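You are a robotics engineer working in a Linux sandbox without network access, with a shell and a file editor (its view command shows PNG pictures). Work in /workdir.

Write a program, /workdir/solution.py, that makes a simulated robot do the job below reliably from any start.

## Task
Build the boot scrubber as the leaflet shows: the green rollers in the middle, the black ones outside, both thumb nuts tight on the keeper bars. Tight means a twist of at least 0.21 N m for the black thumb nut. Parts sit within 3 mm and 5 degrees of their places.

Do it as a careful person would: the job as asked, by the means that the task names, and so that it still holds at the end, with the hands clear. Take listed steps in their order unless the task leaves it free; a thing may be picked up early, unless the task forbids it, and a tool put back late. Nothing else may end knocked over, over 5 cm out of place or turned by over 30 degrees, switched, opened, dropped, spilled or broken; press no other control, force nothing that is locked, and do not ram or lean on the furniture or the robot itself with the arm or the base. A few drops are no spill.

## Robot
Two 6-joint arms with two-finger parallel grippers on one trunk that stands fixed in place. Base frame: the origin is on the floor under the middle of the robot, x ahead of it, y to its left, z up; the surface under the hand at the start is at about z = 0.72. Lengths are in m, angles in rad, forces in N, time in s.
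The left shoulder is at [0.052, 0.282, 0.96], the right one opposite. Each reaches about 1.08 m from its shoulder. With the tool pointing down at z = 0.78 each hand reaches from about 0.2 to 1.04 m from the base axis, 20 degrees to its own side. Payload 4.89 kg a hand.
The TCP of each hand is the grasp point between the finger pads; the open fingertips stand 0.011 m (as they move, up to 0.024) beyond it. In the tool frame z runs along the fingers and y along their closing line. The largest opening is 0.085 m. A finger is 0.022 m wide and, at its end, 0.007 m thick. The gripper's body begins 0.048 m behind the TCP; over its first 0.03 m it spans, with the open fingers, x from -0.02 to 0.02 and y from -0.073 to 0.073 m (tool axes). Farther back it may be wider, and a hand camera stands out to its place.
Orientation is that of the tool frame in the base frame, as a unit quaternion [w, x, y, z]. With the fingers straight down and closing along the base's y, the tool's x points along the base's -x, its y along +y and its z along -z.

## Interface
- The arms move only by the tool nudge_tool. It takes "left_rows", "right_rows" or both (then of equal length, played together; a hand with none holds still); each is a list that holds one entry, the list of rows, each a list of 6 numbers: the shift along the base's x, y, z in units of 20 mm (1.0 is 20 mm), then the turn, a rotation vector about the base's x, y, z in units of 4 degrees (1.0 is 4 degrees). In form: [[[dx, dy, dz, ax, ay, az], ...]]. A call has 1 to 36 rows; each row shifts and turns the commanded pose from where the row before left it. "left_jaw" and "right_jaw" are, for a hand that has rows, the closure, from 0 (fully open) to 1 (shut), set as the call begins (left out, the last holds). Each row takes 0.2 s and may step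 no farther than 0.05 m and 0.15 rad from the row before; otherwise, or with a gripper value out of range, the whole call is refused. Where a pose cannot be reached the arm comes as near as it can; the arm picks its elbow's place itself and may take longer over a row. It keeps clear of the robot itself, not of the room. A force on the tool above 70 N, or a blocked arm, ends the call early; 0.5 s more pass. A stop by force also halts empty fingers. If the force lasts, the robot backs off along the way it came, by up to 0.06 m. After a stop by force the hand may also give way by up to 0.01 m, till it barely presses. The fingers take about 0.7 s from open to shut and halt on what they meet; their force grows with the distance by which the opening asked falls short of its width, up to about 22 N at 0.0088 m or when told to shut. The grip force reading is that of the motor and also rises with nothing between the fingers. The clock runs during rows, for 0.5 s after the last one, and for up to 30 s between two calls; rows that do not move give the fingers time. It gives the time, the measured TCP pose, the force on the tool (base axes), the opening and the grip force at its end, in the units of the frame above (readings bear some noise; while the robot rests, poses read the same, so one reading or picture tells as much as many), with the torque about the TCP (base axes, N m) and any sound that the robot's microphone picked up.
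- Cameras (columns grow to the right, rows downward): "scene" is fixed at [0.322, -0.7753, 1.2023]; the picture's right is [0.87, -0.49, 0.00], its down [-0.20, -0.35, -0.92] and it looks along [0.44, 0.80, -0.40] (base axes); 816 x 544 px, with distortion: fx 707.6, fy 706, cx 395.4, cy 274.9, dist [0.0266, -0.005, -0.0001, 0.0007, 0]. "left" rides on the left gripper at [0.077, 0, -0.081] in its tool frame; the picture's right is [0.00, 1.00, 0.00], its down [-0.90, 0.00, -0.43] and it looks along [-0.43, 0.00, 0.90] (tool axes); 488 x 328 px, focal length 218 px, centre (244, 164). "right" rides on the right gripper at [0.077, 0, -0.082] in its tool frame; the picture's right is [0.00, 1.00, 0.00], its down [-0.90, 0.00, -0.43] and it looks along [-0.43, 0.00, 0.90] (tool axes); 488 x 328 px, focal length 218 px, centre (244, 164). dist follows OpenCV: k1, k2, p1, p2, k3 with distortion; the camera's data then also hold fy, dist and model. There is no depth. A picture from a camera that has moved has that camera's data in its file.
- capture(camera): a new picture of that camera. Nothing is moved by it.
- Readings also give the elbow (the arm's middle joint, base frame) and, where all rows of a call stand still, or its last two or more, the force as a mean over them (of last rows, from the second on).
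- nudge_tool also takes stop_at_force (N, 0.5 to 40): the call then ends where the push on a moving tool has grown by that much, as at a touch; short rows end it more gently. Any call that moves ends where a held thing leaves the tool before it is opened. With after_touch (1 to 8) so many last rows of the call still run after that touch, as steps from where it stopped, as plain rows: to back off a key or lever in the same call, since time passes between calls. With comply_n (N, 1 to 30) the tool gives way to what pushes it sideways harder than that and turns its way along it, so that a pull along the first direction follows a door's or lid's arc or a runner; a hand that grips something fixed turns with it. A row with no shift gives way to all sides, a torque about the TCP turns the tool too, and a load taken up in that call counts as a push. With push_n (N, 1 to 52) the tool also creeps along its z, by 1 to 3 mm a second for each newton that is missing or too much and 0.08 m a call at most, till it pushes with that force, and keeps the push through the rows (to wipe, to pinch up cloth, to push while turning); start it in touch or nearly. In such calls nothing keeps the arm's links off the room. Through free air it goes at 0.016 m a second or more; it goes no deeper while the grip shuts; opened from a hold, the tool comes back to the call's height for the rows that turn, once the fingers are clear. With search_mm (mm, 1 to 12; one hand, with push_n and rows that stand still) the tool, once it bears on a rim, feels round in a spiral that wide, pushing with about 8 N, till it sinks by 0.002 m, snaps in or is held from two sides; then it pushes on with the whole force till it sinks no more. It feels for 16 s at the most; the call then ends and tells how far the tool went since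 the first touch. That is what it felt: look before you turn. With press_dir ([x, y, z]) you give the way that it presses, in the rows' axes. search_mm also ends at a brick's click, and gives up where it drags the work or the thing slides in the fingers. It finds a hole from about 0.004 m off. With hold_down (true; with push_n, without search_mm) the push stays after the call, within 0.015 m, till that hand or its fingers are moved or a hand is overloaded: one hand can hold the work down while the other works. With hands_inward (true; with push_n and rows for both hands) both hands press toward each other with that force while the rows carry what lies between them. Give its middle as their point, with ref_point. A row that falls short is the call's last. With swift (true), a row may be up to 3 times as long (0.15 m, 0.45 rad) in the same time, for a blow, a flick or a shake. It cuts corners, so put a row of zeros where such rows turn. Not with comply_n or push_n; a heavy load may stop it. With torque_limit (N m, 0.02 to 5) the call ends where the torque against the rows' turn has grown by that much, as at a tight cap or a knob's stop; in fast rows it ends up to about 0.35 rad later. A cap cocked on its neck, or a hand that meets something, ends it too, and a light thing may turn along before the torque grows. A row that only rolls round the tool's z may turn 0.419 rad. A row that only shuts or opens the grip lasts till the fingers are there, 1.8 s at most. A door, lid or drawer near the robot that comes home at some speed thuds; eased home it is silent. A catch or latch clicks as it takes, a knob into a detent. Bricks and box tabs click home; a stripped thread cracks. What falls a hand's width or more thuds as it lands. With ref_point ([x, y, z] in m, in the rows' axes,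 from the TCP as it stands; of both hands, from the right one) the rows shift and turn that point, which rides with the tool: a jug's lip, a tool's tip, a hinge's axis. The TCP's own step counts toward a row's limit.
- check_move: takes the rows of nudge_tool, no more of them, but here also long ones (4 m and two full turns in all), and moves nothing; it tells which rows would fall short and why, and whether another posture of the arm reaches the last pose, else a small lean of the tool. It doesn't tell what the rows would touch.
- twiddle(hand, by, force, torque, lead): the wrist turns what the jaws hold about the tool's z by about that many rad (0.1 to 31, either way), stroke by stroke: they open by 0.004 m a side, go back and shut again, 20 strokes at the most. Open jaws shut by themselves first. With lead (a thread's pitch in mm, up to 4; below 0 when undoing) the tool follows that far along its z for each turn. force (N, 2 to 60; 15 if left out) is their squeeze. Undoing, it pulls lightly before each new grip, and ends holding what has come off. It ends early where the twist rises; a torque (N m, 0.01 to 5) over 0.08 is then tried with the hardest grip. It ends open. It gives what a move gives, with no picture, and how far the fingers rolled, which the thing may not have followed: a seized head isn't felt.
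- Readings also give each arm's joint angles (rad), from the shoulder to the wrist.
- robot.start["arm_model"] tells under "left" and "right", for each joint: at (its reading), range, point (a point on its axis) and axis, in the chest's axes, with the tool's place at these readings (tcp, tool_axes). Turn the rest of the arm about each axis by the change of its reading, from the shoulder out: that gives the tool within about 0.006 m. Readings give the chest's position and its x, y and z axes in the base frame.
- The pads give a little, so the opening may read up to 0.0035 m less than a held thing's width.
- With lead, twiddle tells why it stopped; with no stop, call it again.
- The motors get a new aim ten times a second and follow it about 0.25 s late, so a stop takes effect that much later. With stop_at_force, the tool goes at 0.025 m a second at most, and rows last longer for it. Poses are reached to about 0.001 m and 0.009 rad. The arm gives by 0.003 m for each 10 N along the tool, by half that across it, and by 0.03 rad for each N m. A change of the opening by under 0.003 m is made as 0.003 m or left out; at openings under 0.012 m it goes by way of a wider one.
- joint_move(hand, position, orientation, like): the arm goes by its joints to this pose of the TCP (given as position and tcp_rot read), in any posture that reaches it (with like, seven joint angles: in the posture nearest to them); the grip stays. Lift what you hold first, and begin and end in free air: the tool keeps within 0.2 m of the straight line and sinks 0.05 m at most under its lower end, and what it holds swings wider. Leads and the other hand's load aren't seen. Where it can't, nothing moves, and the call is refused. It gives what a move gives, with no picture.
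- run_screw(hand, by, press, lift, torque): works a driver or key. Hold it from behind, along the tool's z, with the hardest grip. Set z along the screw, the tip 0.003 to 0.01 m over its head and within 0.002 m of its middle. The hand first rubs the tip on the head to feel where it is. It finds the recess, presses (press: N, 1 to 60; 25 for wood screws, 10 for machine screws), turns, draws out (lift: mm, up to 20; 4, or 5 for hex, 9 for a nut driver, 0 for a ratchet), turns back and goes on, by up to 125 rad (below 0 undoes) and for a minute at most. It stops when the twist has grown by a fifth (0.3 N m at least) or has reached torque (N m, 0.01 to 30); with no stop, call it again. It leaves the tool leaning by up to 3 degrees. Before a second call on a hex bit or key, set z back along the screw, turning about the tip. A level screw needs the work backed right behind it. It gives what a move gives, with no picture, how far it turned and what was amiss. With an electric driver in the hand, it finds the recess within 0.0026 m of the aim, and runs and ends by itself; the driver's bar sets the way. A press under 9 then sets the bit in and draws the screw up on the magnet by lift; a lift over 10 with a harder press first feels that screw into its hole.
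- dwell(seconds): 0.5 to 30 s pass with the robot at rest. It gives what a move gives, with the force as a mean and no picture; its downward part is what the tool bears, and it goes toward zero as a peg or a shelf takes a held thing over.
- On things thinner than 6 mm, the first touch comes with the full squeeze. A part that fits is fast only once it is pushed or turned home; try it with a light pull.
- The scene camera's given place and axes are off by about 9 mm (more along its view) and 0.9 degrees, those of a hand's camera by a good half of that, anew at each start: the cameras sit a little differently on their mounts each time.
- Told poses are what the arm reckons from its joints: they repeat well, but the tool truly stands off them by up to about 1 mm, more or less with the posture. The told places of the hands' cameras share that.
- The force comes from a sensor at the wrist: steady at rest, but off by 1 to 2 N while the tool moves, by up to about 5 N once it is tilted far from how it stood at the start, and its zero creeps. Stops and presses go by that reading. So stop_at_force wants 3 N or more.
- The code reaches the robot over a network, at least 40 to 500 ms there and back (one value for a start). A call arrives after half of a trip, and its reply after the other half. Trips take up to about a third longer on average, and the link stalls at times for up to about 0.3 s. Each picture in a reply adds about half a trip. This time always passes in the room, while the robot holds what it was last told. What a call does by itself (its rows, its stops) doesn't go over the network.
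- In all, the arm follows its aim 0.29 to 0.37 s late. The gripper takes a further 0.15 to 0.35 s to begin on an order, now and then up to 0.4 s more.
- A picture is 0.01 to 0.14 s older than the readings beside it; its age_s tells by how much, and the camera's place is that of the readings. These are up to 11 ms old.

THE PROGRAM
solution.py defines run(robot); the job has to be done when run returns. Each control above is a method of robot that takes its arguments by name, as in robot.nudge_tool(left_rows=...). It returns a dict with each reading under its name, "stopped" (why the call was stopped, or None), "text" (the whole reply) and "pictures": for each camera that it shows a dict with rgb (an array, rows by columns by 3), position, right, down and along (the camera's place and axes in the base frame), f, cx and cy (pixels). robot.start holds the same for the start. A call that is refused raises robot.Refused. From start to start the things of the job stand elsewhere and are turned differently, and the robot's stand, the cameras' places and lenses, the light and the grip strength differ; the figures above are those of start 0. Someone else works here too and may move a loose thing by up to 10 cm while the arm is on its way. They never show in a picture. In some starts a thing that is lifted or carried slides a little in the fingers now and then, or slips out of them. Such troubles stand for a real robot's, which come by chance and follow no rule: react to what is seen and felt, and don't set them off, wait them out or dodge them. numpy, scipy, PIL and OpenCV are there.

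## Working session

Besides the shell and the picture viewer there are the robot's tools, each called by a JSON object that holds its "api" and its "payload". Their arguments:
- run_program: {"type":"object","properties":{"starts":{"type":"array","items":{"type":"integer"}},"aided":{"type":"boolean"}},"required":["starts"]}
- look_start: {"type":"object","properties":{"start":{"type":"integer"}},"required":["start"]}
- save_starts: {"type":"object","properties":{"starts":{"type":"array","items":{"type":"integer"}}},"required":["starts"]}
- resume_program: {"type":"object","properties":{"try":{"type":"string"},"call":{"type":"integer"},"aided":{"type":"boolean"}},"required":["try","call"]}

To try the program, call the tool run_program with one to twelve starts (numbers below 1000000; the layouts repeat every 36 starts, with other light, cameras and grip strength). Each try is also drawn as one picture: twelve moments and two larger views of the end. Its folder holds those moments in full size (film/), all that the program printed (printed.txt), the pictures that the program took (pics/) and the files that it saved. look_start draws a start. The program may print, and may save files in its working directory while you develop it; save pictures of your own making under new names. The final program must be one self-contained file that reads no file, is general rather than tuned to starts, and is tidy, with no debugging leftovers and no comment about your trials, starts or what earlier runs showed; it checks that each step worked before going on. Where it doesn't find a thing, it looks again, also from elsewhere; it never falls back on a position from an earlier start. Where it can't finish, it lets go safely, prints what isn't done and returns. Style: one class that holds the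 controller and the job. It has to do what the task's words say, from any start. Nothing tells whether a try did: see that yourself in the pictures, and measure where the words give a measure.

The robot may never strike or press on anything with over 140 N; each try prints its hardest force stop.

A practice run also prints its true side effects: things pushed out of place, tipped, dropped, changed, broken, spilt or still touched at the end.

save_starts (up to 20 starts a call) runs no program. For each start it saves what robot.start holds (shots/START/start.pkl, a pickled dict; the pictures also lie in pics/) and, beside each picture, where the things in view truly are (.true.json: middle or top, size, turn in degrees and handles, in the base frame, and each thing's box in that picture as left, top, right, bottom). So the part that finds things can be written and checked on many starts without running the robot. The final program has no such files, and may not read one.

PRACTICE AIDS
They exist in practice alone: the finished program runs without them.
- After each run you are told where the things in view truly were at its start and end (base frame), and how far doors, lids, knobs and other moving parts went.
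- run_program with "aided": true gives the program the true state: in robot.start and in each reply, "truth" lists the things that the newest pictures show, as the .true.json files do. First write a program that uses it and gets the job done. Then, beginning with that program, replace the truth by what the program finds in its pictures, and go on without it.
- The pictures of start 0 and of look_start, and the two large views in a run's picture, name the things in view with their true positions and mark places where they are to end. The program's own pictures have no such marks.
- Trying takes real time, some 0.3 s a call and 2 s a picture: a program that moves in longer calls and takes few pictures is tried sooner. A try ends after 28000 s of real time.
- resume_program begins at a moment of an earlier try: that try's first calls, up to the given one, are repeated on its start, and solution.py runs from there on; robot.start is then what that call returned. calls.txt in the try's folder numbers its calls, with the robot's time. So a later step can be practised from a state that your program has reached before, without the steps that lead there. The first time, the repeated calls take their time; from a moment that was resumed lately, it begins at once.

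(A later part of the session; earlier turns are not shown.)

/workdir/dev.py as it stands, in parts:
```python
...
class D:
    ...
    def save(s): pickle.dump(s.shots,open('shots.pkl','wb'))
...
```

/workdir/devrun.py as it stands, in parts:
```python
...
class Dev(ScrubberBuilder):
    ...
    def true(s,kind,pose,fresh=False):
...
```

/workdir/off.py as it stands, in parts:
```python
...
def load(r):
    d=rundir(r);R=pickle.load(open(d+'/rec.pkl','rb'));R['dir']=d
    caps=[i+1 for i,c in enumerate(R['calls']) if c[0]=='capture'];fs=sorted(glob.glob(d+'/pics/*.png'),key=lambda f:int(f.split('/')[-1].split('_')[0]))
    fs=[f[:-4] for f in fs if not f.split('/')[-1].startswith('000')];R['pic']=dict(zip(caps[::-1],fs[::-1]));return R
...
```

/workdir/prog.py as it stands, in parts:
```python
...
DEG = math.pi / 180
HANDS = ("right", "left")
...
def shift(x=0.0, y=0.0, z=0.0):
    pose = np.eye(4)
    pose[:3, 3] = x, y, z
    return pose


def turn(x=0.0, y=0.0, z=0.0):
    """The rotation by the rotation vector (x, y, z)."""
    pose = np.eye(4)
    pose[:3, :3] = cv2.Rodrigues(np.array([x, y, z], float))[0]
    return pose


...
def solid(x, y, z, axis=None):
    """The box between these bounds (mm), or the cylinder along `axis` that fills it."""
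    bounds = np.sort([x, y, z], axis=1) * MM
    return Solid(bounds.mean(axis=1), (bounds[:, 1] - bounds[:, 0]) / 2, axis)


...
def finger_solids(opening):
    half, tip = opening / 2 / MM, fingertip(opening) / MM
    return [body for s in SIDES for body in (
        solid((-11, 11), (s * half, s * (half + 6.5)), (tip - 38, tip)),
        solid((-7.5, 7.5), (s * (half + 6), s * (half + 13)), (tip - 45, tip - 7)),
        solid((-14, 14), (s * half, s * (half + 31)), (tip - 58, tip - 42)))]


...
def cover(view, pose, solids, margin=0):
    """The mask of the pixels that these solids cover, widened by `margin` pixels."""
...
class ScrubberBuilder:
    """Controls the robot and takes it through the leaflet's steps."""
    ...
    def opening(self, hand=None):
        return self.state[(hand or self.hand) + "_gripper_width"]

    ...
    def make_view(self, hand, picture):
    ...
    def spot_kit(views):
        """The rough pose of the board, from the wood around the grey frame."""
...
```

```bash
cd /workdir && for f in runs/035_start87/pics/00[0248]_*t.json runs/035_start87/pics/01*.json runs/035_start87/pics/022*.json runs/035_start87/pics/025*.json; do echo $f; python3 -c "
import json,sys
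d=json.load(open('$f')); print({k:d[k] for k in ('position','along','right') if k in d})"; done; cat devrun.py; ls
```

```text
runs/035_start87/pics/000_left.json
{'position': [0.5186, 0.3558, 1.141], 'along': [0.4303, -0.0007, -0.9027], 'right': [0.0042, 1.0, 0.0012]}
runs/035_start87/pics/000_right.json
{'position': [0.5095, -0.177, 1.0966], 'along': [0.4295, 0.0006, -0.9031], 'right': [0.0011, 1.0, 0.0011]}
runs/035_start87/pics/002_right.json
{'position': [0.5096, -0.1768, 1.0966], 'along': [0.4296, 0.0006, -0.903], 'right': [0.0012, 1.0, 0.0011]}
runs/035_start87/pics/004_left.json
{'position': [0.5185, 0.356, 1.141], 'along': [0.4303, -0.0008, -0.9027], 'right': [0.0042, 1.0, 0.0011]}
runs/035_start87/pics/008_right.json
{'position': [0.3724, -0.3084, 1.2292], 'along': [0.4294, 0.0007, -0.9031], 'right': [0.0011, 1.0, 0.0013]}
runs/035_start87/pics/011_left.json
{'position': [0.3725, 0.3112, 1.2319], 'along': [0.4301, -0.0008, -0.9028], 'right': [0.0041, 1.0, 0.0011]}
runs/035_start87/pics/015_right.json
{'position': [0.3998, -0.2495, 1.2304], 'along': [0.2763, -0.3283, -0.9033], 'right': [0.7647, 0.6444, -0.0003]}
runs/035_start87/pics/019_left.json
{'position': [0.3992, 0.3692, 1.2319], 'along': [0.2791, -0.3268, -0.9029], 'right': [0.76, 0.6499, -0.0002]}
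runs/035_start87/pics/022_right.json
{'position': [0.3734, -0.3094, 1.111], 'along': [0.4272, 0.0033, -0.9041], 'right': [-0.0004, 1.0, 0.0036]}
runs/035_start87/pics/025_left.json
{'position': [0.3993, 0.3692, 1.2319], 'along': [0.2791, -0.3267, -0.9029], 'right': [0.76, 0.65, -0.0002]}
import copy,pickle,time,traceback,importlib,os
import numpy as np
import prog
from prog import *
np.set_printoptions(precision=1,suppress=True,linewidth=200,sign=' ')
class Rec:
    def __init__(s,robot):
        s.robot=robot;s.start=robot.start;s.Refused=robot.Refused;s.n=0;s.truth=robot.start.get('truth');s.calls=[]
    def __getattr__(s,name):
        def f(**kw):
            r=getattr(s.robot,name)(**kw);s.n+=1
            if r.get('truth') is not None: s.truth=r['truth']
            s.calls.append((name,{k:v for k,v in kw.items() if 'rows' not in k},{k:v for k,v in r.items() if k not in('pictures','text')},r['text'][-400:] if r.get('stopped') else ''))
            return r
        return f
TN={'green roller':'green brush','black roller':'black brush','keeper bar':'keeper bar','thumb nut':'thumb nut'}
SNAP='wary failed_takes mounts woods kit kits hand held loose leaflet cloth fitted twists'.split()
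class Dev(ScrubberBuilder):
    def __init__(s,robot):
        s.events=[];s.log=open('log.txt','w',buffering=1);super().__init__(robot)
    def make_view(s,hand,picture):
        v=super().make_view(hand,picture)
        v.meta=dict(n=s.robot.n,hand=hand,tool=v.tool,camera=v.camera,opening=s.opening(hand),wood=s.woods[hand],truth=s.robot.truth,leaflet=s.leaflet,kit=s.kit)
        return v
    def true(s,kind,pose,fresh=False):
        if s.robot.start.get('truth') is None: return ''
        if fresh: s.robot.capture(camera=s.hand)
        kind=[k for k in TN if k in kind][0]
        T=[t for t in s.robot.truth or [] if TN[kind] in t['name']]
        if not T: return 'no truth'
        c=moved(pose,[0,0,-.0025*(kind=='thumb nut')]);t=min(T,key=lambda t:norm(c-t['centre']))
        out=f"err{(c-t['centre'])*1000}"
        if kind!='thumb nut': out+=' dyaw %.1f'%((math.atan2(pose[1,0],pose[0,0])/DEG-t['yaw']+90*(kind=='keeper bar')+90)%180-90)
        if 'roller' not in kind: out+=' tilt %.0f/%s'%(angle_between(pose[:3,2],UP)/DEG,t['tilt'])
        return out
    def debug(s,tag,*a,**k):
        e=dict(k,tag=tag,a=a,n=s.robot.n,kit=s.kit,fitted=set(s.fitted))
        if 'views' in k: e['views']=[v.meta for v in k['views']]
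        if 'plan' in k: e.pop('plan')
        e.pop('marks',None)
        if 'fit' in k: e['fit']=tuple(k['fit'])
        e['snap']=copy.deepcopy({k:getattr(s,k) for k in SNAP if hasattr(s,k)})
        s.events.append(e)
        h=s.hand;o=f"{s.robot.n:3d} t{s.state['time_s']:.0f} {(h or '-')[0]} {tag} {' '.join(map(str,a))}"
        if 'fit' in k:
            f=k['fit'];o+=f" m{f.match:.2f} n{f.points:.0f} d{f.change[:3]*1000}{f.change[3:6]/DEG}"
            if tag=='calib': o+=f" kit{f.change[6:9]*1000} {f.change[9]/DEG:.2f} views {len(k['views'])}"
        for key in('share','score'):
            if key in k: o+=f" {key} {k[key]:.2f}"
        if tag in('inspect','pre','held','sits'): o+=' '+s.true(a[0],k['pose'])
        if tag=='held': o+=f" other {k['other']:.2f} {k['slid'][:3,3]*1000} {math.asin(k['slid'][0,2])/DEG:.0f} start {s.true(a[0],k['start'])}"
        if tag=='follow' and s.robot.truth:
            T=[t for t in s.robot.truth if t['name'].endswith('frame')]
            if T: o+=f" err{(k['pose'][:3,3]-T[0]['centre']+[0,0,.031])*1000} {math.atan2(k['pose'][1,0],k['pose'][0,0])/DEG:.2f}"
        if tag=='leaflet': o+=f" {(inv(s.kit)@k['pose'])[:2,3]*1000} {math.atan2(k['pose'][1,0],k['pose'][0,0])/DEG:.0f}"
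        if tag=='pre':
            p=k['plan'];o+=f"\n      plan {p.cost:.1f} grip{p.grip.pose[:3,3]*1000} pitch{math.asin(p.grip.pose[0,2])/DEG:.0f} take c{p.take.cost:.1f} w{p.take.opening*1000:.0f} lean{math.acos(min(1,-p.take.tool[2,2]))/DEG:.0f} put c{p.put.cost:.1f} w{p.put.opening*1000:.0f} lean{math.acos(min(1,-p.put.tool[2,2]))/DEG:.0f} {p.put.note[1]}"
        if tag=='survey':
            o+=' '+'; '.join(f"{p.kind[:2]}{(inv(s.kit)@p.pose)[:3,3].round(3)*1000}s{p.score:.2f}".replace('. ',' ').replace('.]',']').replace('  ',' ') for p in s.loose)
        if 'height' in k: o+=f" h{k['height']*1000:.1f} F{s.state[h+'_contact_force']} T{s.state[h+'_ft_torque']} w{s.opening()*1000:.1f} g{s.state[h+'_gripper_force']} {(s.state['stopped'] or '')[:60]}"
        if tag=='twiddle': o+=f" rolled {s.state.get('fingers rolled')}"
        if tag=='twist': o+=' '+' '.join('%.2f'%t for t in k['twists'])
        print(o,file=s.log)
def run(robot,cls=Dev,resume=None,action=None):
    rec=Rec(robot)
    if resume:
        r,n=resume;R=pickle.load(open(f'/workdir/runs/{r}/rec.pkl','rb'));st=robot.start
        rec.start=dict(R['start'],pictures=pickle.load(open(f'/workdir/shots/{int(r.split("start")[1])%36}/start.pkl','rb'))['pictures'])
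        b=cls(rec);b.told_mounts=R.get('told',b.told_mounts)
        e=[e for e in R['events'] if e['n']<=n][-1]
        for k,v in e.get('snap',dict(mounts=R['mounts'],kit=e['kit'],fitted=e['fitted'])).items(): setattr(b,k,v)
        b.state=rec.dwell(seconds=.5);rec.start['truth']=st.get('truth',[]) if R['start'].get('truth') is not None else None
        if action: b.run=lambda:action(b)
        else: b.set_up=lambda:None
    else: b=cls(rec)
    prog.print=lambda *a:print(f'{rec.n:3d} >>',*a,file=b.log)
    t=time.process_time()
    try: b.run()
    except Exception: traceback.print_exc(file=b.log);print('CRASH')
    print('cpu %.0f'%(time.process_time()-t),file=b.log)
    pickle.dump(dict(events=b.events,calls=rec.calls,mounts=b.mounts,told=b.told_mounts,start={k:v for k,v in rec.start.items() if k!='pictures'}),open('rec.pkl','wb'))
    print([l.strip()[:90] for l in open('log.txt') if '>>' in l and 'Not done' not in l and 'chaos' not in l][:7],len(b.fitted),{k[0]:round(v,2) for k,v in b.twists.items()})
__pycache__
ba.py
chaos.py
chaos2.py
chk.py
cl.py
col.py
dev.py
devrun.py
e1.py
e2.py
e3.py
e4.py
e5.py
e6.py
ed.py
exp1.py
final.py
lay.py
lay2.py
layouts.txt
lg.sh
m0.pkl
meas.py
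mk.sh
mont.py
o1.txt
o2.txt
off.py
pics
pl.py
prog.py
runs
shots
sm.py
solution.py
src
src_bak1
src_bak2
src_bak3
src_bak4
st.py
start0
strip.py
t1.py
t10.py
t11.py
t12.py
t13.py
t2.py
t3.py
t4.py
t5.py
t6.py
t7.py
t8.py
t9.py
v.png
v1.png
view
x0.npy
```

```bash
cd /workdir && cat src/b_vision.py | sed -n 1,140p; python3 - <<'E'
import cv2,numpy as np
d='runs/035_start87/pics/'
ims=[cv2.imread(d+n+'.png') for n in ('002_right','004_left','008_right','011_left','015_right','019_left')]
cv2.imwrite('v87.png',np.vstack([np.hstack(ims[i:i+2]) for i in (0,2,4)]))
E
```

```text
# ------------------------------------------------------------------------------ vision

CELL = 2 * MM                       # of the maps that show the bench from above
LEAST_CONTRAST = dict(steel=0.035, yellow=0.05, hole=0.06, dark=0.07, bore=0.07, brush=0.06)


def project(view, points):
    """The pixels of points that are given in the camera's axes."""
    return points[..., :2] / np.maximum(points[..., 2:], 0.005) * view.focal + view.centre


def sample(image, pixels):
    pixels = np.clip(pixels, -9, 9999).astype(np.float32)
    return cv2.remap(image, pixels[..., 0], pixels[..., 1], cv2.INTER_LINEAR)


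def cover(view, pose, solids, margin=0):
    """The mask of the pixels that these solids cover, widened by `margin` pixels."""
    mask = np.zeros(view.rgb.shape[:2], np.uint8)
    for body in solids:
        points = moved(inv(view.camera) @ pose, skin(body, max(body.half.max() / 2, 0.004)))
        points = points[points[:, 2] > 0.01]
        if len(points) > 2:
            hull = cv2.convexHull(np.round(project(view, points)).astype(np.int32))
            cv2.fillConvexPoly(mask, hull, 1)
    return cv2.dilate(mask, np.ones((2 * margin + 1,) * 2, np.uint8)) > 0


def masked(view, mask):
    """The same view with these pixels left out."""
    return SimpleNamespace(**{**vars(view), "free": view.free * ~mask})


def is_wood(rgb):
    red, green, blue = np.moveaxis(np.log(rgb), -1, 0)
    return (red - blue > 0.24) & (red - blue < 0.6) & (red > green) & (green > 4.2)


def colour_maps(rgb, wood):
    """Images of the features whose edges are fitted, and masks of the colours that are
    looked for. Both are relative to the board's wood, which cancels light and cast."""
    red, green, blue = np.moveaxis(rgb / wood.astype(np.float32), -1, 0)
    reddish, bluish = np.log(red / green), np.log(blue / green)
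    disc = cv2.getStructuringElement(cv2.MORPH_ELLIPSE, (7, 7))
    yellow = 1 + np.maximum(red + green - 2 * blue, 0)
    brush = cv2.GaussianBlur(cv2.morphologyEx(-red, cv2.MORPH_CLOSE, disc), (0, 0), 1)
    features = dict(steel=blue, yellow=yellow, hole=-yellow, dark=-red, bore=-red, brush=brush)
    is_green = (reddish < -0.4) & (bluish < 0.2)
    is_blue = (reddish < -0.3) & (bluish > 0.4)
    is_yellow = (bluish < -0.6) & (reddish > -0.2)
    masks = {"green": is_green, "blue": is_blue, "yellow": is_yellow,
             "black": np.clip((0.8 - green) / 0.42, 0, 1) * (bluish > -0.15) * ~is_green * ~is_blue}
    return features, {name: mask.astype(np.float32) for name, mask in masks.items()}


def outline(view, pieces, to_camera):
    """Points about 3 pixels apart on the joint outline of convex pieces, with their pixels,
    the outline's inward normals there, and the share of it that each stands for."""
    rings = []
    for piece in pieces:
        pixels = project(view, moved(to_camera, piece))
        if len(piece) == 2:
            first, second = np.array([0]), np.array([1])
        else:
            first = cv2.convexHull(pixels.astype(np.float32), returnPoints=False).ravel()
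            second = np.roll(first, -1)
        along = pixels[second] - pixels[first]
        length = np.maximum(norm(along, axis=1), 1e-6)
        normal = np.c_[-along[:, 1], along[:, 0]] / length[:, None]
        count = np.clip(np.round(length / 3), 1, 80).astype(int)
        edge = np.repeat(np.arange(len(count)), count)
        part = (np.arange(len(edge)) - (np.cumsum(count) - count)[edge] + 0.5) / count[edge]
        points = piece[first[edge]] + part[:, None] * (piece[second] - piece[first])[edge]
        rings.append((points, normal[edge], np.minimum(length / count / 3, 1)[edge],
                      normal, (normal * pixels[first]).sum(axis=1)))
    points, normals, shares = (np.concatenate([ring[i] for ring in rings]) for i in range(3))
    pixels = project(view, moved(to_camera, points))
    outer = np.ones(len(points), bool)
    for *_, normal, level in rings:
        if len(normal) > 2:
            outer &= ((pixels - 0.2 * normals) @ normal.T - level).min(axis=1) < 0
    return points[outer], pixels[outer], normals[outer], shares[outer]


def find_edges(view, marks, to_camera, reach):
    """Looks for the picture's edges within `reach` pixels of the marks' outlines. Returns the
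    visible outline points, their normals, the levels along these at which the edges lie,
    their weights and whether an edge was there."""
    steps = np.arange(-reach - 1.5, reach + 1.6, 0.5)
    found = [(np.zeros((0, 3)), np.zeros((0, 2)), np.zeros(0), np.zeros(0), np.zeros(0, bool))]
    showing = {}
    for mark in marks:
        sight = inv(to_camera)[:3, 3] - np.vstack(mark.pieces).mean(axis=0)
        if mark.facing is None or mark.facing @ sight >= mark.squareness * norm(sight):
            showing.setdefault(mark.feature, []).extend(mark.pieces)
    for feature, pieces in showing.items():
        points, pixels, normals, shares = outline(view, pieces, to_camera)
        lines = pixels[:, None] + steps[:, None] * normals[:, None]
        profile, free = sample(view.features[feature], lines), sample(view.free, lines) > 0.99
        rise = profile[:, 4:] - profile[:, :-4]
        contrast = (rise / np.abs(profile[:, 4:] + profile[:, :-4] + 1e-6))[:, 1:-1]
        before, peak, after = rise[:, :-2], rise[:, 1:-1], rise[:, 2:]
        is_edge = ((peak >= before) & (peak > after) & free[:, 5:-1] & free[:, 1:-5]
                   & (contrast > LEAST_CONTRAST[feature]))
        merit = is_edge * contrast * np.exp(-0.7 * (steps[3:-3] / reach) ** 2)
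        best = (np.arange(len(points)), merit.argmax(axis=1))
        there = is_edge[best]
        fine = (after - before)[best] / np.maximum((2 * peak - before - after)[best], 1e-6) / 2
        levels = (pixels * normals).sum(axis=1) + there * (steps[3:-3][best[1]] + fine / 2)
        weights = np.sqrt(shares) * (0.35 if feature == "brush" else 1.0)
        seen = free[:, len(steps) // 2 - 4:len(steps) // 2 + 5].all(axis=1)
        found.append([item[seen] for item in (points, normals, levels, weights, there)])
    return [np.concatenate(items) for items in zip(*found)]


def fit_edges(sights, spread, reaches, guess=0.0):
    """Finds the change that lays models on their edges in pictures. A sight is a view, its
    marks, and a function from the change to the model's pose in the camera's axes;
    `spread` tells how large each element of the change is expected to be."""
    spread = np.asarray(spread, float)
    state = guess / np.maximum(spread, 1e-9)
    for reach in reaches:
        rows = [np.zeros((0, len(state) + 3))]
        for view, marks, place in sights:
            points, normals, levels, weights, there = find_edges(
                view, marks, place(state * spread), reach)
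            misses = np.array([
                ((project(view, moved(place((state + probe) * spread), points)) * normals).sum(1)
                 - levels) * weights for probe in np.r_[[0 * state], 0.01 * np.eye(len(state))]])
            rows.append(np.c_[misses[0], (misses[1:] - misses[0]).T / 0.01, weights ** 2, there])
        rows = np.vstack(rows)
        miss, slope, share, there = rows[:, 0], rows[:, 1:-2], rows[:, -2], rows[:, -1]
        step = np.zeros(len(state))
        for scale in np.linspace(reach / 2, max(reach / 5, 0.5), 5):
            trust = there / (1 + ((miss + slope @ step) / scale) ** 2) / scale ** 2 / 4
            step = -np.linalg.solve(slope.T * trust @ slope + np.eye(len(state)),
                                    slope.T @ (trust * miss) + state)
        state = state + step
    close = there * np.exp(-((miss + slope @ step) / 1.0) ** 2 / 2)
    return Fit(state * spread, close @ share / max(share.sum(), 1e-6), share.sum())
```

View /workdir/v87.png

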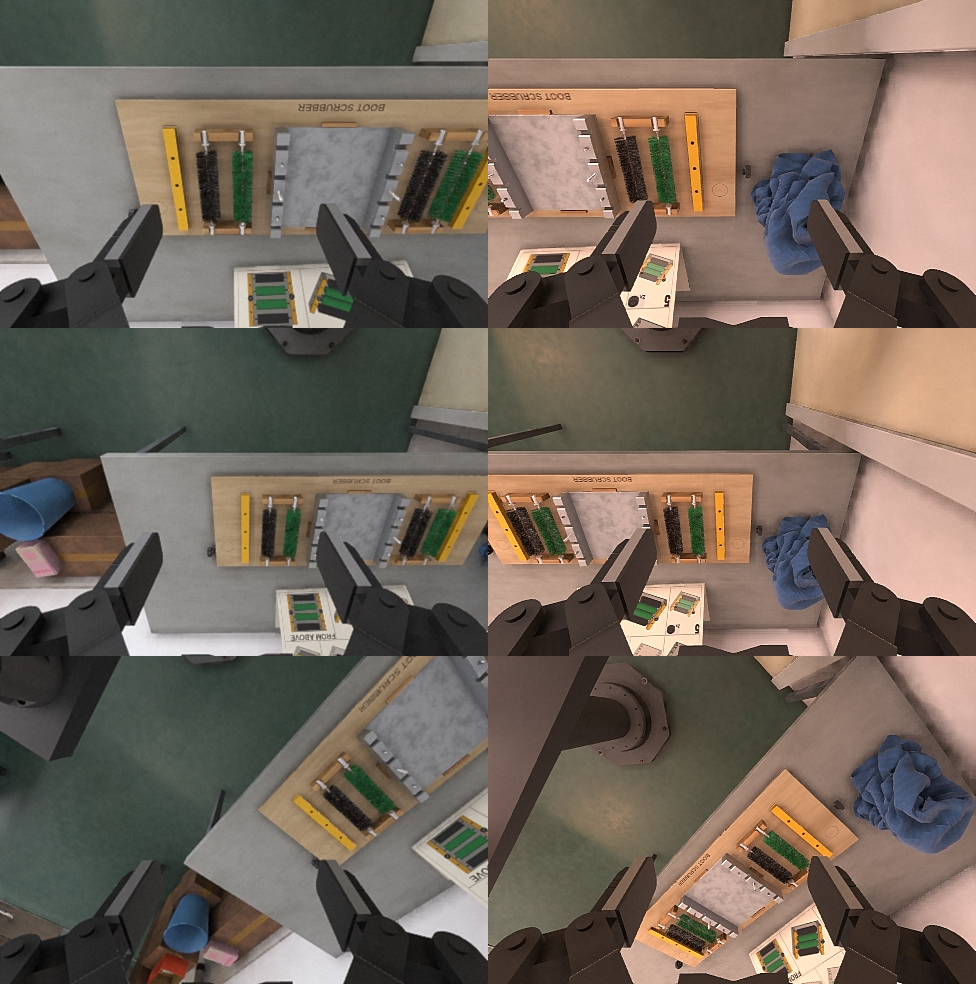

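```bash
cd /workdir && ls shots | tr '\n' ' '; echo; sed -n 140,260p src/b_vision.py; cat off.py | head -60; cat mk.sh; grep -n "def finger_solids" -A18 src/a_geometry.py; grep -n "^KNUCKLES" -A2 src/a_geometry.py
```

```text
0 1 10 11 12 13 14 15 16 17 18 19 2 20 21 22 23 24 25 26 27 28 29 3 30 31 32 33 34 35 4 5 6 7 8 9 
    return Fit(state * spread, close @ share / max(share.sum(), 1e-6), share.sum())


def fit_pose(views, marks, pose, spread, reaches=(6, 4, 3, 2, 2)):
    """Refines a model's pose; `spread` is in mm and degrees, in the model's own axes."""
    sights = [(view, marks, lambda change, seen=inv(view.camera) @ pose: seen @ nudge(change))
              for view in views]
    fit = fit_edges(sights, np.multiply(spread, [MM] * 3 + [DEG] * 3), reaches)
    return pose @ nudge(fit.change), fit


def best_fit(views, marks, starts, spread):
    """Fits a model from several starting poses, and returns the result that matches best."""
    tries = sorted((fit_pose(views, marks, start, spread, (7, 5, 3)) for start in starts),
                   key=lambda result: -result[1].match)
    return max((fit_pose(views, marks, pose, spread, (3, 2, 2)) for pose, _ in tries[:5]),
               key=lambda result: result[1].match)


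def colour_share(views, kind, pose, stretches=1):
    """The share of the part's body, as far as it is in view, that has the part's colour; of
    several stretches along it, the least."""
    body, shares = kind.solids[0], []
    for middle in np.linspace(-1, 1, 2 * stretches + 1)[1::2]:
        stretch = body._replace(centre=body.centre + body.half * (middle, 0, 0),
                                half=body.half / (stretches, 1, 1))
        inside = [cover(view, pose, [stretch]) * view.free for view in views]
        hits = sum((mask * view.masks[kind.colour]).sum() for mask, view in zip(inside, views))
        area = sum(mask.sum() for mask in inside)
        if area > 150:
            shares.append(hits / area)
    return min(shares, default=0)


def plan_view(views, masks, origin, shape, cell=CELL):
    """A map from above of the plane of `origin`, whose rows and columns run along its x and y:
    1 where the masks show their colour, -1 where they don't, 0 where nothing is seen."""
    rows, columns = np.indices(shape)
    points = np.dstack([rows * cell, columns * cell, 0 * rows])
    total, weight = np.zeros(shape), np.full(shape, 1e-3)
    for view, mask in zip(views, masks):
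        seen = moved(inv(view.camera) @ origin, points)
        pixels = project(view, seen)
        steepness = (view.camera[2, 3] - origin[2, 3]) / norm(seen, axis=2)
        trust = sample(view.free, pixels) * steepness ** 4
        total += trust * (2 * sample(mask, pixels) - 1)
        weight += trust
    return (total / weight).astype(np.float32)


def stencil(patches, angle, cell=CELL):
    """A filter for maps, turned by `angle`: rectangles (x0, x1, y0, y1, weight), later ones
    replacing earlier ones, each with its weight spread over what is left of it."""
    size = math.ceil(max(math.hypot(max(-p[0], p[1]), max(-p[2], p[3])) for p in patches) / cell)
    rows, columns = (np.indices((2 * size + 1,) * 2) - size) * cell
    x = rows * math.cos(angle) + columns * math.sin(angle)
    y = columns * math.cos(angle) - rows * math.sin(angle)
    owner = np.zeros(x.shape, int)
    for number, (x0, x1, y0, y1, _) in enumerate(patches, 1):
        owner[(x >= x0) & (x <= x1) & (y >= y0) & (y <= y1)] = number
    weights = np.array([0] + [patch[4] for patch in patches])
    return (weights / np.maximum(np.bincount(owner.ravel()), 1))[owner].astype(np.float32)


def matches(chart, origin, patches, angles, least, cell=CELL):
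    """Yields the poses at which the patches match the map with a score of at least `least`,
    best first, each with its score."""
    scores = np.array([cv2.filter2D(chart, -1, stencil(patches, angle, cell),
                                    borderType=cv2.BORDER_CONSTANT) for angle in angles])
    best, which = scores.max(axis=0), scores.argmax(axis=0)
    rows, columns = np.indices(chart.shape)
    while best.max() >= least:
        row, column = np.unravel_index(best.argmax(), best.shape)
        angle = angles[which[row, column]]
        yield origin @ shift(row * cell, column * cell) @ turn(z=angle), float(best[row, column])
        x = ((rows - row) * math.cos(angle) + (columns - column) * math.sin(angle)) * cell
        y = ((columns - column) * math.cos(angle) - (rows - row) * math.sin(angle)) * cell
        best[(np.abs(x) <= patches[0][1]) & (np.abs(y) <= patches[0][3])] = 0


import pickle,glob,json,time,sys
from prog import *
from mont import mont
np.set_printoptions(precision=1,suppress=True,linewidth=170)
def rundir(r): return sorted(glob.glob(f'/workdir/runs/{int(r):03d}_start*'))[0] if str(r).isdigit() else f'/workdir/runs/{r}'
def load(r):
    d=rundir(r);R=pickle.load(open(d+'/rec.pkl','rb'));R['dir']=d
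    caps=[i+1 for i,c in enumerate(R['calls']) if c[0]=='capture'];fs=sorted(glob.glob(d+'/pics/*.png'),key=lambda f:int(f.split('/')[-1].split('_')[0]))
    fs=[f[:-4] for f in fs if not f.split('/')[-1].startswith('000')];R['pic']=dict(zip(caps[::-1],fs[::-1]));return R
def view(R,m,free=True):
    d=R['dir'];n=m['n']
    f=R['pic'][n]
    rgb=cv2.imread(f+'.png')[...,::-1];p=json.load(open(f+'.json'))
    v=SimpleNamespace(raw=rgb,rgb=cv2.GaussianBlur(rgb.astype('f4'),(0,0),.7)+4,tool=m['tool'],camera=m['tool']@R['mounts'][m['hand']],focal=p['f'],centre=np.array([p['cx'],p['cy']])-.5,meta=m)
    hid=cover(v,v.tool,finger_solids(m['opening'])+[KNUCKLES],3)
    if m['leaflet'] is not None: hid|=cover(v,m['leaflet'],[LEAFLET_PRINT])
    v.free=(~hid).astype('f4');v.features,v.masks=colour_maps(v.rgb,m['wood']);return v
def ev(R,tag,n=None): return [e for e in R['events'] if e['tag']==tag and (n is None or e['n']==n)]
def views(R,e): return [view(R,m) for m in e['views']]
def draw(v,items,scale=2,reach=2,crop=None,feature=None):
    base=v.raw[...,::-1].copy()
    if feature:
        f=v.features[feature] if feature in v.features else v.masks[feature];lo,hi=np.percentile(f,[.2,99.8]);base=np.repeat(np.clip((f-lo)/(hi-lo+1e-9)*255,0,255).astype('u1')[...,None],3,2)
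    im=cv2.resize(base,None,fx=scale,fy=scale,interpolation=cv2.INTER_CUBIC)
    cs,_=cv2.findContours(cv2.resize((v.free<.5).astype('u1'),None,fx=scale,fy=scale,interpolation=0),1,1);cv2.drawContours(im,cs,-1,(255,0,255),1)
    for marks,pose in items:
        T=inv(v.camera)@pose
        P,n,l,w,there=find_edges(v,marks,T,reach);uv=project(v,moved(T,P));e=(uv*n).sum(1)-l
        for q,t,ee in zip(uv,there,e):
            cv2.circle(im,tuple(int(round(a)) for a in (q+.5)*scale-.5),1,(0,255,0) if t and abs(ee)<.7 else (0,255,255) if t else (0,0,255),-1)
    if crop is not None:
        c,w,h=crop;u=project(v,moved(inv(v.camera),c))*scale
        im=cv2.getRectSubPix(im,(int(w*scale),int(h*scale)),tuple(map(float,u)))
    return im
cd /workdir && cat src/a_geometry.py src/b_vision.py src/c_grips.py src/d_job.py > prog.py
248:def finger_solids(opening):
249-    half, tip = opening / 2 / MM, fingertip(opening) / MM
250-    return [body for s in SIDES for body in (
251-        solid((-11, 11), (s * half, s * (half + 6.5)), (tip - 38, tip)),
252-        solid((-7.5, 7.5), (s * (half + 6), s * (half + 13)), (tip - 45, tip - 7)),
253-        solid((-14, 14), (s * half, s * (half + 31)), (tip - 58, tip - 42)))]
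254-
255-
256-KNUCKLES = solid((-20, 20), (-70, 70), (-80, -50))
257-HAND_BODY = [KNUCKLES, solid((-40, 40), (-40, 40), (-190, -66), 2),
258-             solid((40, 104), (-18, 18), (-118, -72)), solid((-60, -35), (-20, 20), (-145, -95))]
259-LINK_RADII = np.array([0.05, 0.055, 0.065, 0.055, 0.05, 0.07])
260-
261-
262-@functools.lru_cache(maxsize=None)
263-def hand_skin(opening_mm):
264-    fingers = finger_solids(min(opening_mm * MM, FULL_OPENING))
265-    return np.vstack([skin(body, 8 * MM) for body in fingers]
266-                     + [skin(body, 16 * MM) for body in HAND_BODY])
256:KNUCKLES = solid((-20, 20), (-70, 70), (-80, -50))
257-HAND_BODY = [KNUCKLES, solid((-40, 40), (-40, 40), (-190, -66), 2),
258-             solid((40, 104), (-18, 18), (-118, -72)), solid((-60, -35), (-20, 20), (-145, -95))]
```

{"api": "save_starts", "payload": {"starts": [87,200,201,202,203,204,205,206,207,208,209,210,211,212,213,214,215,216,217,218]}}

```text
shots/87: start.pkl, pics/000_scene.true.json, pics/000_right.true.json, pics/000_left.true.json
shots/200: start.pkl, pics/000_scene.true.json, pics/000_right.true.json, pics/000_left.true.json
shots/201: start.pkl, pics/000_scene.true.json, pics/000_right.true.json, pics/000_left.true.json
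shots/202: start.pkl, pics/000_scene.true.json, pics/000_right.true.json, pics/000_left.true.json
shots/203: start.pkl, pics/000_scene.true.json, pics/000_right.true.json, pics/000_left.true.json
shots/204: start.pkl, pics/000_scene.true.json, pics/000_right.true.json, pics/000_left.true.json
shots/205: start.pkl, pics/000_scene.true.json, pics/000_right.true.json, pics/000_left.true.json
shots/206: start.pkl, pics/000_scene.true.json, pics/000_right.true.json, pics/000_left.true.json
shots/207: start.pkl, pics/000_scene.true.json, pics/000_right.true.json, pics/000_left.true.json
shots/208: start.pkl, pics/000_scene.true.json, pics/000_right.true.json, pics/000_left.true.json
shots/209: start.pkl, pics/000_scene.true.json, pics/000_right.true.json, pics/000_left.true.json
shots/210: start.pkl, pics/000_scene.true.json, pics/000_right.true.json, pics/000_left.true.json
shots/211: start.pkl, pics/000_scene.true.json, pics/000_right.true.json, pics/000_left.true.json
shots/212: start.pkl, pics/000_scene.true.json, pics/000_right.true.json, pics/000_left.true.json
shots/213: start.pkl, pics/000_scene.true.json, pics/000_right.true.json, pics/000_left.true.json
shots/214: start.pkl, pics/000_scene.true.json, pics/000_right.true.json, pics/000_left.true.json
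shots/215: start.pkl, pics/000_scene.true.json, pics/000_right.true.json, pics/000_left.true.json
shots/216: start.pkl, pics/000_scene.true.json, pics/000_right.true.json, pics/000_left.true.json
shots/217: start.pkl, pics/000_scene.true.json, pics/000_right.true.json, pics/000_left.true.json
shots/218: start.pkl, pics/000_scene.true.json, pics/000_right.true.json, pics/000_left.true.json
```

{"api": "save_starts", "payload": {"starts": [219,220,221,222,223,224,225,226,227,228,229,230,231,232,233,234,235,236,237,238]}}

```text
shots/219: start.pkl, pics/000_scene.true.json, pics/000_right.true.json, pics/000_left.true.json
shots/220: start.pkl, pics/000_scene.true.json, pics/000_right.true.json, pics/000_left.true.json
shots/221: start.pkl, pics/000_scene.true.json, pics/000_right.true.json, pics/000_left.true.json
shots/222: start.pkl, pics/000_scene.true.json, pics/000_right.true.json, pics/000_left.true.json
shots/223: start.pkl, pics/000_scene.true.json, pics/000_right.true.json, pics/000_left.true.json
shots/224: start.pkl, pics/000_scene.true.json, pics/000_right.true.json, pics/000_left.true.json
shots/225: start.pkl, pics/000_scene.true.json, pics/000_right.true.json, pics/000_left.true.json
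shots/226: start.pkl, pics/000_scene.true.json, pics/000_right.true.json, pics/000_left.true.json
shots/227: start.pkl, pics/000_scene.true.json, pics/000_right.true.json, pics/000_left.true.json
shots/228: start.pkl, pics/000_scene.true.json, pics/000_right.true.json, pics/000_left.true.json
shots/229: start.pkl, pics/000_scene.true.json, pics/000_right.true.json, pics/000_left.true.json
shots/230: start.pkl, pics/000_scene.true.json, pics/000_right.true.json, pics/000_left.true.json
shots/231: start.pkl, pics/000_scene.true.json, pics/000_right.true.json, pics/000_left.true.json
shots/232: start.pkl, pics/000_scene.true.json, pics/000_right.true.json, pics/000_left.true.json
shots/233: start.pkl, pics/000_scene.true.json, pics/000_right.true.json, pics/000_left.true.json
shots/234: start.pkl, pics/000_scene.true.json, pics/000_right.true.json, pics/000_left.true.json
shots/235: start.pkl, pics/000_scene.true.json, pics/000_right.true.json, pics/000_left.true.json
shots/236: start.pkl, pics/000_scene.true.json, pics/000_right.true.json, pics/000_left.true.json
shots/237: start.pkl, pics/000_scene.true.json, pics/000_right.true.json, pics/000_left.true.json
shots/238: start.pkl, pics/000_scene.true.json, pics/000_right.true.json, pics/000_left.true.json
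```

{"api": "save_starts", "payload": {"starts": [239,240,241,242,243,244,245,246,247,248,249,250,251,252,253,254,255,256,257,258]}}

```text
shots/239: start.pkl, pics/000_scene.true.json, pics/000_right.true.json, pics/000_left.true.json
shots/240: start.pkl, pics/000_scene.true.json, pics/000_right.true.json, pics/000_left.true.json
shots/241: start.pkl, pics/000_scene.true.json, pics/000_right.true.json, pics/000_left.true.json
shots/242: start.pkl, pics/000_scene.true.json, pics/000_right.true.json, pics/000_left.true.json
shots/243: start.pkl, pics/000_scene.true.json, pics/000_right.true.json, pics/000_left.true.json
shots/244: start.pkl, pics/000_scene.true.json, pics/000_right.true.json, pics/000_left.true.json
shots/245: start.pkl, pics/000_scene.true.json, pics/000_right.true.json, pics/000_left.true.json
shots/246: start.pkl, pics/000_scene.true.json, pics/000_right.true.json, pics/000_left.true.json
shots/247: start.pkl, pics/000_scene.true.json, pics/000_right.true.json, pics/000_left.true.json
shots/248: start.pkl, pics/000_scene.true.json, pics/000_right.true.json, pics/000_left.true.json
shots/249: start.pkl, pics/000_scene.true.json, pics/000_right.true.json, pics/000_left.true.json
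shots/250: start.pkl, pics/000_scene.true.json, pics/000_right.true.json, pics/000_left.true.json
shots/251: start.pkl, pics/000_scene.true.json, pics/000_right.true.json, pics/000_left.true.json
shots/252: start.pkl, pics/000_scene.true.json, pics/000_right.true.json, pics/000_left.true.json
shots/253: start.pkl, pics/000_scene.true.json, pics/000_right.true.json, pics/000_left.true.json
shots/254: start.pkl, pics/000_scene.true.json, pics/000_right.true.json, pics/000_left.true.json
shots/255: start.pkl, pics/000_scene.true.json, pics/000_right.true.json, pics/000_left.true.json
shots/256: start.pkl, pics/000_scene.true.json, pics/000_right.true.json, pics/000_left.true.json
shots/257: start.pkl, pics/000_scene.true.json, pics/000_right.true.json, pics/000_left.true.json
shots/258: start.pkl, pics/000_scene.true.json, pics/000_right.true.json, pics/000_left.true.json
```

{"api": "save_starts", "payload": {"starts": [259,260,261,262,263,264,265,266,267,268,269,270,271,272,273,274,275,276,277,278]}}

```text
shots/259: start.pkl, pics/000_scene.true.json, pics/000_right.true.json, pics/000_left.true.json
shots/260: start.pkl, pics/000_scene.true.json, pics/000_right.true.json, pics/000_left.true.json
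shots/261: start.pkl, pics/000_scene.true.json, pics/000_right.true.json, pics/000_left.true.json
shots/262: start.pkl, pics/000_scene.true.json, pics/000_right.true.json, pics/000_left.true.json
shots/263: start.pkl, pics/000_scene.true.json, pics/000_right.true.json, pics/000_left.true.json
shots/264: start.pkl, pics/000_scene.true.json, pics/000_right.true.json, pics/000_left.true.json
shots/265: start.pkl, pics/000_scene.true.json, pics/000_right.true.json, pics/000_left.true.json
shots/266: start.pkl, pics/000_scene.true.json, pics/000_right.true.json, pics/000_left.true.json
shots/267: start.pkl, pics/000_scene.true.json, pics/000_right.true.json, pics/000_left.true.json
shots/268: start.pkl, pics/000_scene.true.json, pics/000_right.true.json, pics/000_left.true.json
shots/269: start.pkl, pics/000_scene.true.json, pics/000_right.true.json, pics/000_left.true.json
shots/270: start.pkl, pics/000_scene.true.json, pics/000_right.true.json, pics/000_left.true.json
shots/271: start.pkl, pics/000_scene.true.json, pics/000_right.true.json, pics/000_left.true.json
shots/272: start.pkl, pics/000_scene.true.json, pics/000_right.true.json, pics/000_left.true.json
shots/273: start.pkl, pics/000_scene.true.json, pics/000_right.true.json, pics/000_left.true.json
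shots/274: start.pkl, pics/000_scene.true.json, pics/000_right.true.json, pics/000_left.true.json
shots/275: start.pkl, pics/000_scene.true.json, pics/000_right.true.json, pics/000_left.true.json
shots/276: start.pkl, pics/000_scene.true.json, pics/000_right.true.json, pics/000_left.true.json
shots/277: start.pkl, pics/000_scene.true.json, pics/000_right.true.json, pics/000_left.true.json
shots/278: start.pkl, pics/000_scene.true.json, pics/000_right.true.json, pics/000_left.true.json
```

{"api": "save_starts", "payload": {"starts": [279,280,281,282,283,284,285,286,287,288,289,290,291,292,293,294,295,296,297,298]}}

```text
shots/279: start.pkl, pics/000_scene.true.json, pics/000_right.true.json, pics/000_left.true.json
shots/280: start.pkl, pics/000_scene.true.json, pics/000_right.true.json, pics/000_left.true.json
shots/281: start.pkl, pics/000_scene.true.json, pics/000_right.true.json, pics/000_left.true.json
shots/282: start.pkl, pics/000_scene.true.json, pics/000_right.true.json, pics/000_left.true.json
shots/283: start.pkl, pics/000_scene.true.json, pics/000_right.true.json, pics/000_left.true.json
shots/284: start.pkl, pics/000_scene.true.json, pics/000_right.true.json, pics/000_left.true.json
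shots/285: start.pkl, pics/000_scene.true.json, pics/000_right.true.json, pics/000_left.true.json
shots/286: start.pkl, pics/000_scene.true.json, pics/000_right.true.json, pics/000_left.true.json
shots/287: start.pkl, pics/000_scene.true.json, pics/000_right.true.json, pics/000_left.true.json
shots/288: start.pkl, pics/000_scene.true.json, pics/000_right.true.json, pics/000_left.true.json
shots/289: start.pkl, pics/000_scene.true.json, pics/000_right.true.json, pics/000_left.true.json
shots/290: start.pkl, pics/000_scene.true.json, pics/000_right.true.json, pics/000_left.true.json
shots/291: start.pkl, pics/000_scene.true.json, pics/000_right.true.json, pics/000_left.true.json
shots/292: start.pkl, pics/000_scene.true.json, pics/000_right.true.json, pics/000_left.true.json
shots/293: start.pkl, pics/000_scene.true.json, pics/000_right.true.json, pics/000_left.true.json
shots/294: start.pkl, pics/000_scene.true.json, pics/000_right.true.json, pics/000_left.true.json
shots/295: start.pkl, pics/000_scene.true.json, pics/000_right.true.json, pics/000_left.true.json
shots/296: start.pkl, pics/000_scene.true.json, pics/000_right.true.json, pics/000_left.true.json
shots/297: start.pkl, pics/000_scene.true.json, pics/000_right.true.json, pics/000_left.true.json
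shots/298: start.pkl, pics/000_scene.true.json, pics/000_right.true.json, pics/000_left.true.json
```

{"api": "save_starts", "payload": {"starts": [299,300,301,302,303,304,305,306,307,308,309,310,311,312,313,314,315,316,317,318]}}

```text
shots/299: start.pkl, pics/000_scene.true.json, pics/000_right.true.json, pics/000_left.true.json
shots/300: start.pkl, pics/000_scene.true.json, pics/000_right.true.json, pics/000_left.true.json
shots/301: start.pkl, pics/000_scene.true.json, pics/000_right.true.json, pics/000_left.true.json
shots/302: start.pkl, pics/000_scene.true.json, pics/000_right.true.json, pics/000_left.true.json
shots/303: start.pkl, pics/000_scene.true.json, pics/000_right.true.json, pics/000_left.true.json
shots/304: start.pkl, pics/000_scene.true.json, pics/000_right.true.json, pics/000_left.true.json
shots/305: start.pkl, pics/000_scene.true.json, pics/000_right.true.json, pics/000_left.true.json
shots/306: start.pkl, pics/000_scene.true.json, pics/000_right.true.json, pics/000_left.true.json
shots/307: start.pkl, pics/000_scene.true.json, pics/000_right.true.json, pics/000_left.true.json
shots/308: start.pkl, pics/000_scene.true.json, pics/000_right.true.json, pics/000_left.true.json
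shots/309: start.pkl, pics/000_scene.true.json, pics/000_right.true.json, pics/000_left.true.json
shots/310: start.pkl, pics/000_scene.true.json, pics/000_right.true.json, pics/000_left.true.json
shots/311: start.pkl, pics/000_scene.true.json, pics/000_right.true.json, pics/000_left.true.json
shots/312: start.pkl, pics/000_scene.true.json, pics/000_right.true.json, pics/000_left.true.json
shots/313: start.pkl, pics/000_scene.true.json, pics/000_right.true.json, pics/000_left.true.json
shots/314: start.pkl, pics/000_scene.true.json, pics/000_right.true.json, pics/000_left.true.json
shots/315: start.pkl, pics/000_scene.true.json, pics/000_right.true.json, pics/000_left.true.json
shots/316: start.pkl, pics/000_scene.true.json, pics/000_right.true.json, pics/000_left.true.json
shots/317: start.pkl, pics/000_scene.true.json, pics/000_right.true.json, pics/000_left.true.json
shots/318: start.pkl, pics/000_scene.true.json, pics/000_right.true.json, pics/000_left.true.json
```

{"api": "save_starts", "payload": {"starts": [319,320,321,322,323,324,325,326,327,328,329,330,331,332,333,334,335,336,337,338]}}

```text
shots/319: start.pkl, pics/000_scene.true.json, pics/000_right.true.json, pics/000_left.true.json
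shots/320: start.pkl, pics/000_scene.true.json, pics/000_right.true.json, pics/000_left.true.json
shots/321: start.pkl, pics/000_scene.true.json, pics/000_right.true.json, pics/000_left.true.json
shots/322: start.pkl, pics/000_scene.true.json, pics/000_right.true.json, pics/000_left.true.json
shots/323: start.pkl, pics/000_scene.true.json, pics/000_right.true.json, pics/000_left.true.json
shots/324: start.pkl, pics/000_scene.true.json, pics/000_right.true.json, pics/000_left.true.json
shots/325: start.pkl, pics/000_scene.true.json, pics/000_right.true.json, pics/000_left.true.json
shots/326: start.pkl, pics/000_scene.true.json, pics/000_right.true.json, pics/000_left.true.json
shots/327: start.pkl, pics/000_scene.true.json, pics/000_right.true.json, pics/000_left.true.json
shots/328: start.pkl, pics/000_scene.true.json, pics/000_right.true.json, pics/000_left.true.json
shots/329: start.pkl, pics/000_scene.true.json, pics/000_right.true.json, pics/000_left.true.json
shots/330: start.pkl, pics/000_scene.true.json, pics/000_right.true.json, pics/000_left.true.json
shots/331: start.pkl, pics/000_scene.true.json, pics/000_right.true.json, pics/000_left.true.json
shots/332: start.pkl, pics/000_scene.true.json, pics/000_right.true.json, pics/000_left.true.json
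shots/333: start.pkl, pics/000_scene.true.json, pics/000_right.true.json, pics/000_left.true.json
shots/334: start.pkl, pics/000_scene.true.json, pics/000_right.true.json, pics/000_left.true.json
shots/335: start.pkl, pics/000_scene.true.json, pics/000_right.true.json, pics/000_left.true.json
shots/336: start.pkl, pics/000_scene.true.json, pics/000_right.true.json, pics/000_left.true.json
shots/337: start.pkl, pics/000_scene.true.json, pics/000_right.true.json, pics/000_left.true.json
shots/338: start.pkl, pics/000_scene.true.json, pics/000_right.true.json, pics/000_left.true.json
```

```bash
cd /workdir && cat shots/87/pics/000_left.true.json | head -c 1500; echo; sed -n 1,247p src/a_geometry.py | grep -n "^BOARD\|^BENCH\|^BARE_BENCH\|^FRAME\|^WALLS\|^LEAFLET" -A1
```

```text
{"time_s": 0.0, "things": [{"name": "black brush roller", "centre": [0.723, 0.156, 0.754], "size": [0.22, 0.037, 0.037], "yaw": 0.0, "tilt": 0, "foot_top_z": [0.735, 0.772], "box": [126, 117, 160, 204]}, {"name": "green brush roller", "centre": [0.723, 0.218, 0.754], "size": [0.22, 0.037, 0.037], "yaw": 0.0, "tilt": 0, "foot_top_z": [0.735, 0.772], "box": [159, 116, 189, 215]}, {"name": "green brush roller", "centre": [0.723, -0.176, 0.754], "size": [0.22, 0.037, 0.037], "yaw": 0.0, "tilt": 0, "foot_top_z": [0.735, 0.772], "box": [0, 183, 8, 216]}, {"name": "black brush roller", "centre": [0.723, -0.238, 0.754], "size": [0.22, 0.037, 0.037], "yaw": 0.0, "tilt": 0, "foot_top_z": [0.735, 0.772]}, {"name": "yellow keeper bar", "centre": [0.723, 0.28, 0.738], "size": [0.02, 0.22, 0.012], "yaw": -90.0, "tilt": 0, "foot_top_z": [0.732, 0.744], "box": [197, 114, 215, 211]}, {"name": "yellow keeper bar", "centre": [0.723, -0.3, 0.738], "size": [0.02, 0.22, 0.012], "yaw": -90.0, "tilt": 0, "foot_top_z": [0.732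, 0.744]}, {"name": "black thumb nut", "centre": [0.736, 0.387, 0.734], "size": [0.028, 0.028, 0.016], "yaw": 0.0, "tilt": 90, "foot_top_z": [0.714, 0.753], "box": [255, 165, 263, 178]}, {"name": "black thumb nut", "centre": [0.801, -0.4, 0.734], "size": [0.028, 0.028, 0.016], "yaw": 2.0, "tilt": 90, "foot_top_z": [0.716, 0.751]}, {"name": "boot scrubber frame", "centre": [0.723, -0.01, 0.763], "size": [0.22, 0.22, 0.062], "yaw": -90.0, "tilt": 0, "foot_top_z": [0.732, 0.794], "b
132:BENCH_Z = 0.72
133:BOARD_THICKNESS = 12 * MM
134:BOARD = solid((-155, 135), (-375, 375), (-12, 0))
135:BENCH = solid((-212, 400), (-640, 640), (-50, -12))
136:BARE_BENCH = solid((140, 180), (-330, 330), (-12, -12))      # between board and leaflet
137:WALLS = [solid((-600, 600), (615, 700), (-50, 900)), solid((420, 500), (-800, 700), (-50, 900))]
138:FRAME = ([solid((-110, 110), (-110, 110), (0, 4))]
139-         + [solid((-110, 110), (s * 90, s * 110), (0, 36)) for s in SIDES]
--
145:LEAFLET = solid((0, 60), (-210, 210), (0, 297))         # from its foot, up along the sheet
146:LEAFLET_PRINT = solid((0, 1), (-220, 220), (18, 310))
147:LEAFLET_LEAN = 26 * DEG
148:LEAFLET_KEEP_OUT = shift(0.19, 0, -0.012) @ turn(y=LEAFLET_LEAN)    # until the leaflet is seen
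149-
```

```bash
cd /workdir && cat > k1.py <<'E'
import pickle,glob,json,os,sys
from prog import *
np.set_printoptions(precision=2,suppress=True,linewidth=170)
def truekit(s):
    for d in [s]+[int(x) for x in os.listdir('shots') if int(x)%36==s%36]:
        for f in glob.glob(f'shots/{d}/pics/*.true.json'):
            for t in json.load(open(f))['things']:
                if t['name'].endswith('frame'):
                    return shift(*t['centre'][:2],.732)@turn(z=(t['yaw']+90)*DEG)
def builder(s):
    st=pickle.load(open(f'shots/{s}/start.pkl','rb'))
    return ScrubberBuilder(SimpleNamespace(start=st)),st
STARTS=sorted(int(x) for x in os.listdir('shots'))
if __name__=='__main__':
  rows=[]
  for s in STARTS:
    b,st=builder(s);K=truekit(s)
    vs=[b.make_view(h,st['pictures'][h]) for h in HANDS]
    k=b.spot_kit(vs)
    if k is None or norm((k-K)[:2,3])>.02: print(s,'kit',None if k is None else (k-K)[:2,3])
    for h,v in zip(HANDS,vs):
        wood=(cover(v,K,[solid((-150,-125),(-360,360),(0,0))])|cover(v,K,[solid((-120,120),(320,360),(0,0))])|cover(v,K,[solid((-120,120),(-360,-320),(0,0))]))&(v.free>0)
        bench=cover(v,K,[solid((-200,-170),(-400,400),(-12,-12))])&(v.free>0)
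        fing=cover(v,v.tool,finger_solids(b.opening(h)))
        fing=cv2.erode(fing.astype('u1'),np.ones((9,9),'u1'))>0
        if wood.sum()<200 or bench.sum()<200: continue
        m=lambda M:np.median(v.rgb[M],axis=0)
        rows.append(np.r_[s,h=='left',m(wood),m(bench),m(fing)])
  R=np.array(rows);np.save('cols.npy',R)
  L=np.log(R[:,2:]).reshape(-1,3,3)
  P=lambda x:np.percentile(x,[0,1,10,50,90,99,100])
  for i,n in enumerate(('wood','bench','fing')):
    print(n,'r-b',P(L[:,i,0]-L[:,i,2]),'r-g',P(L[:,i,0]-L[:,i,1]),'g',P(np.exp(L[:,i,1])))
  for i,j,n in((0,1,'wood/bench'),(0,2,'wood/fing'),(1,2,'bench/fing')):
    D=L[:,i]-L[:,j];print(n,'r-b',P(D[:,0]-D[:,2]),'r-g',P(D[:,0]-D[:,1]),'g',P(D[:,1]))
  print(R[R[:,0]==87])
E
nproc; time python3 k1.py
```

```text
2
87 kit None
213 kit None
285 kit None
302 kit None
313 kit None
322 kit None
wood r-b [0.23 0.27 0.32 0.38 0.45 0.58 0.71] r-g [0.09 0.1  0.13 0.17 0.2  0.26 0.37] g [105.56 115.61 130.64 148.96 170.48 193.79 212.88]
bench r-b [-0.09 -0.05 -0.    0.06  0.12  0.25  0.39] r-g [-0.05 -0.03 -0.    0.03  0.07  0.13  0.24] g [ 89.32 101.68 114.9  130.83 152.14 178.67 188.12]
fing r-b [-0.09 -0.08 -0.02  0.05  0.13  0.24  0.4 ] r-g [-0.1  -0.04  0.    0.04  0.08  0.14  0.27] g [ 28.22  36.91  45.76  53.72  66.   109.74 138.25]
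wood/bench r-b [0.27 0.3  0.31 0.32 0.34 0.37 0.39] r-g [0.12 0.12 0.13 0.13 0.14 0.15 0.15] g [-0.04  0.05  0.09  0.13  0.15  0.17  0.19]
wood/fing r-b [0.18 0.26 0.29 0.33 0.37 0.4  0.42] r-g [0.1  0.1  0.11 0.12 0.14 0.16 0.27] g [0.17 0.31 0.9  1.02 1.1  1.26 1.67]
bench/fing r-b [-0.13 -0.05 -0.03  0.01  0.04  0.07  0.08] r-g [-0.03 -0.03 -0.02 -0.01  0.    0.02  0.13] g [0.02 0.22 0.77 0.9  0.98 1.21 1.72]
[[ 87.     0.   163.97 140.04 110.69 123.69 120.84 116.55  47.27  46.17  45.57]
 [ 87.     1.   197.81 142.9  104.   155.15 127.06 111.65  63.4   50.43  44.03]]
real	0m58.251s
user	0m56.855s
sys	0m1.276s
```

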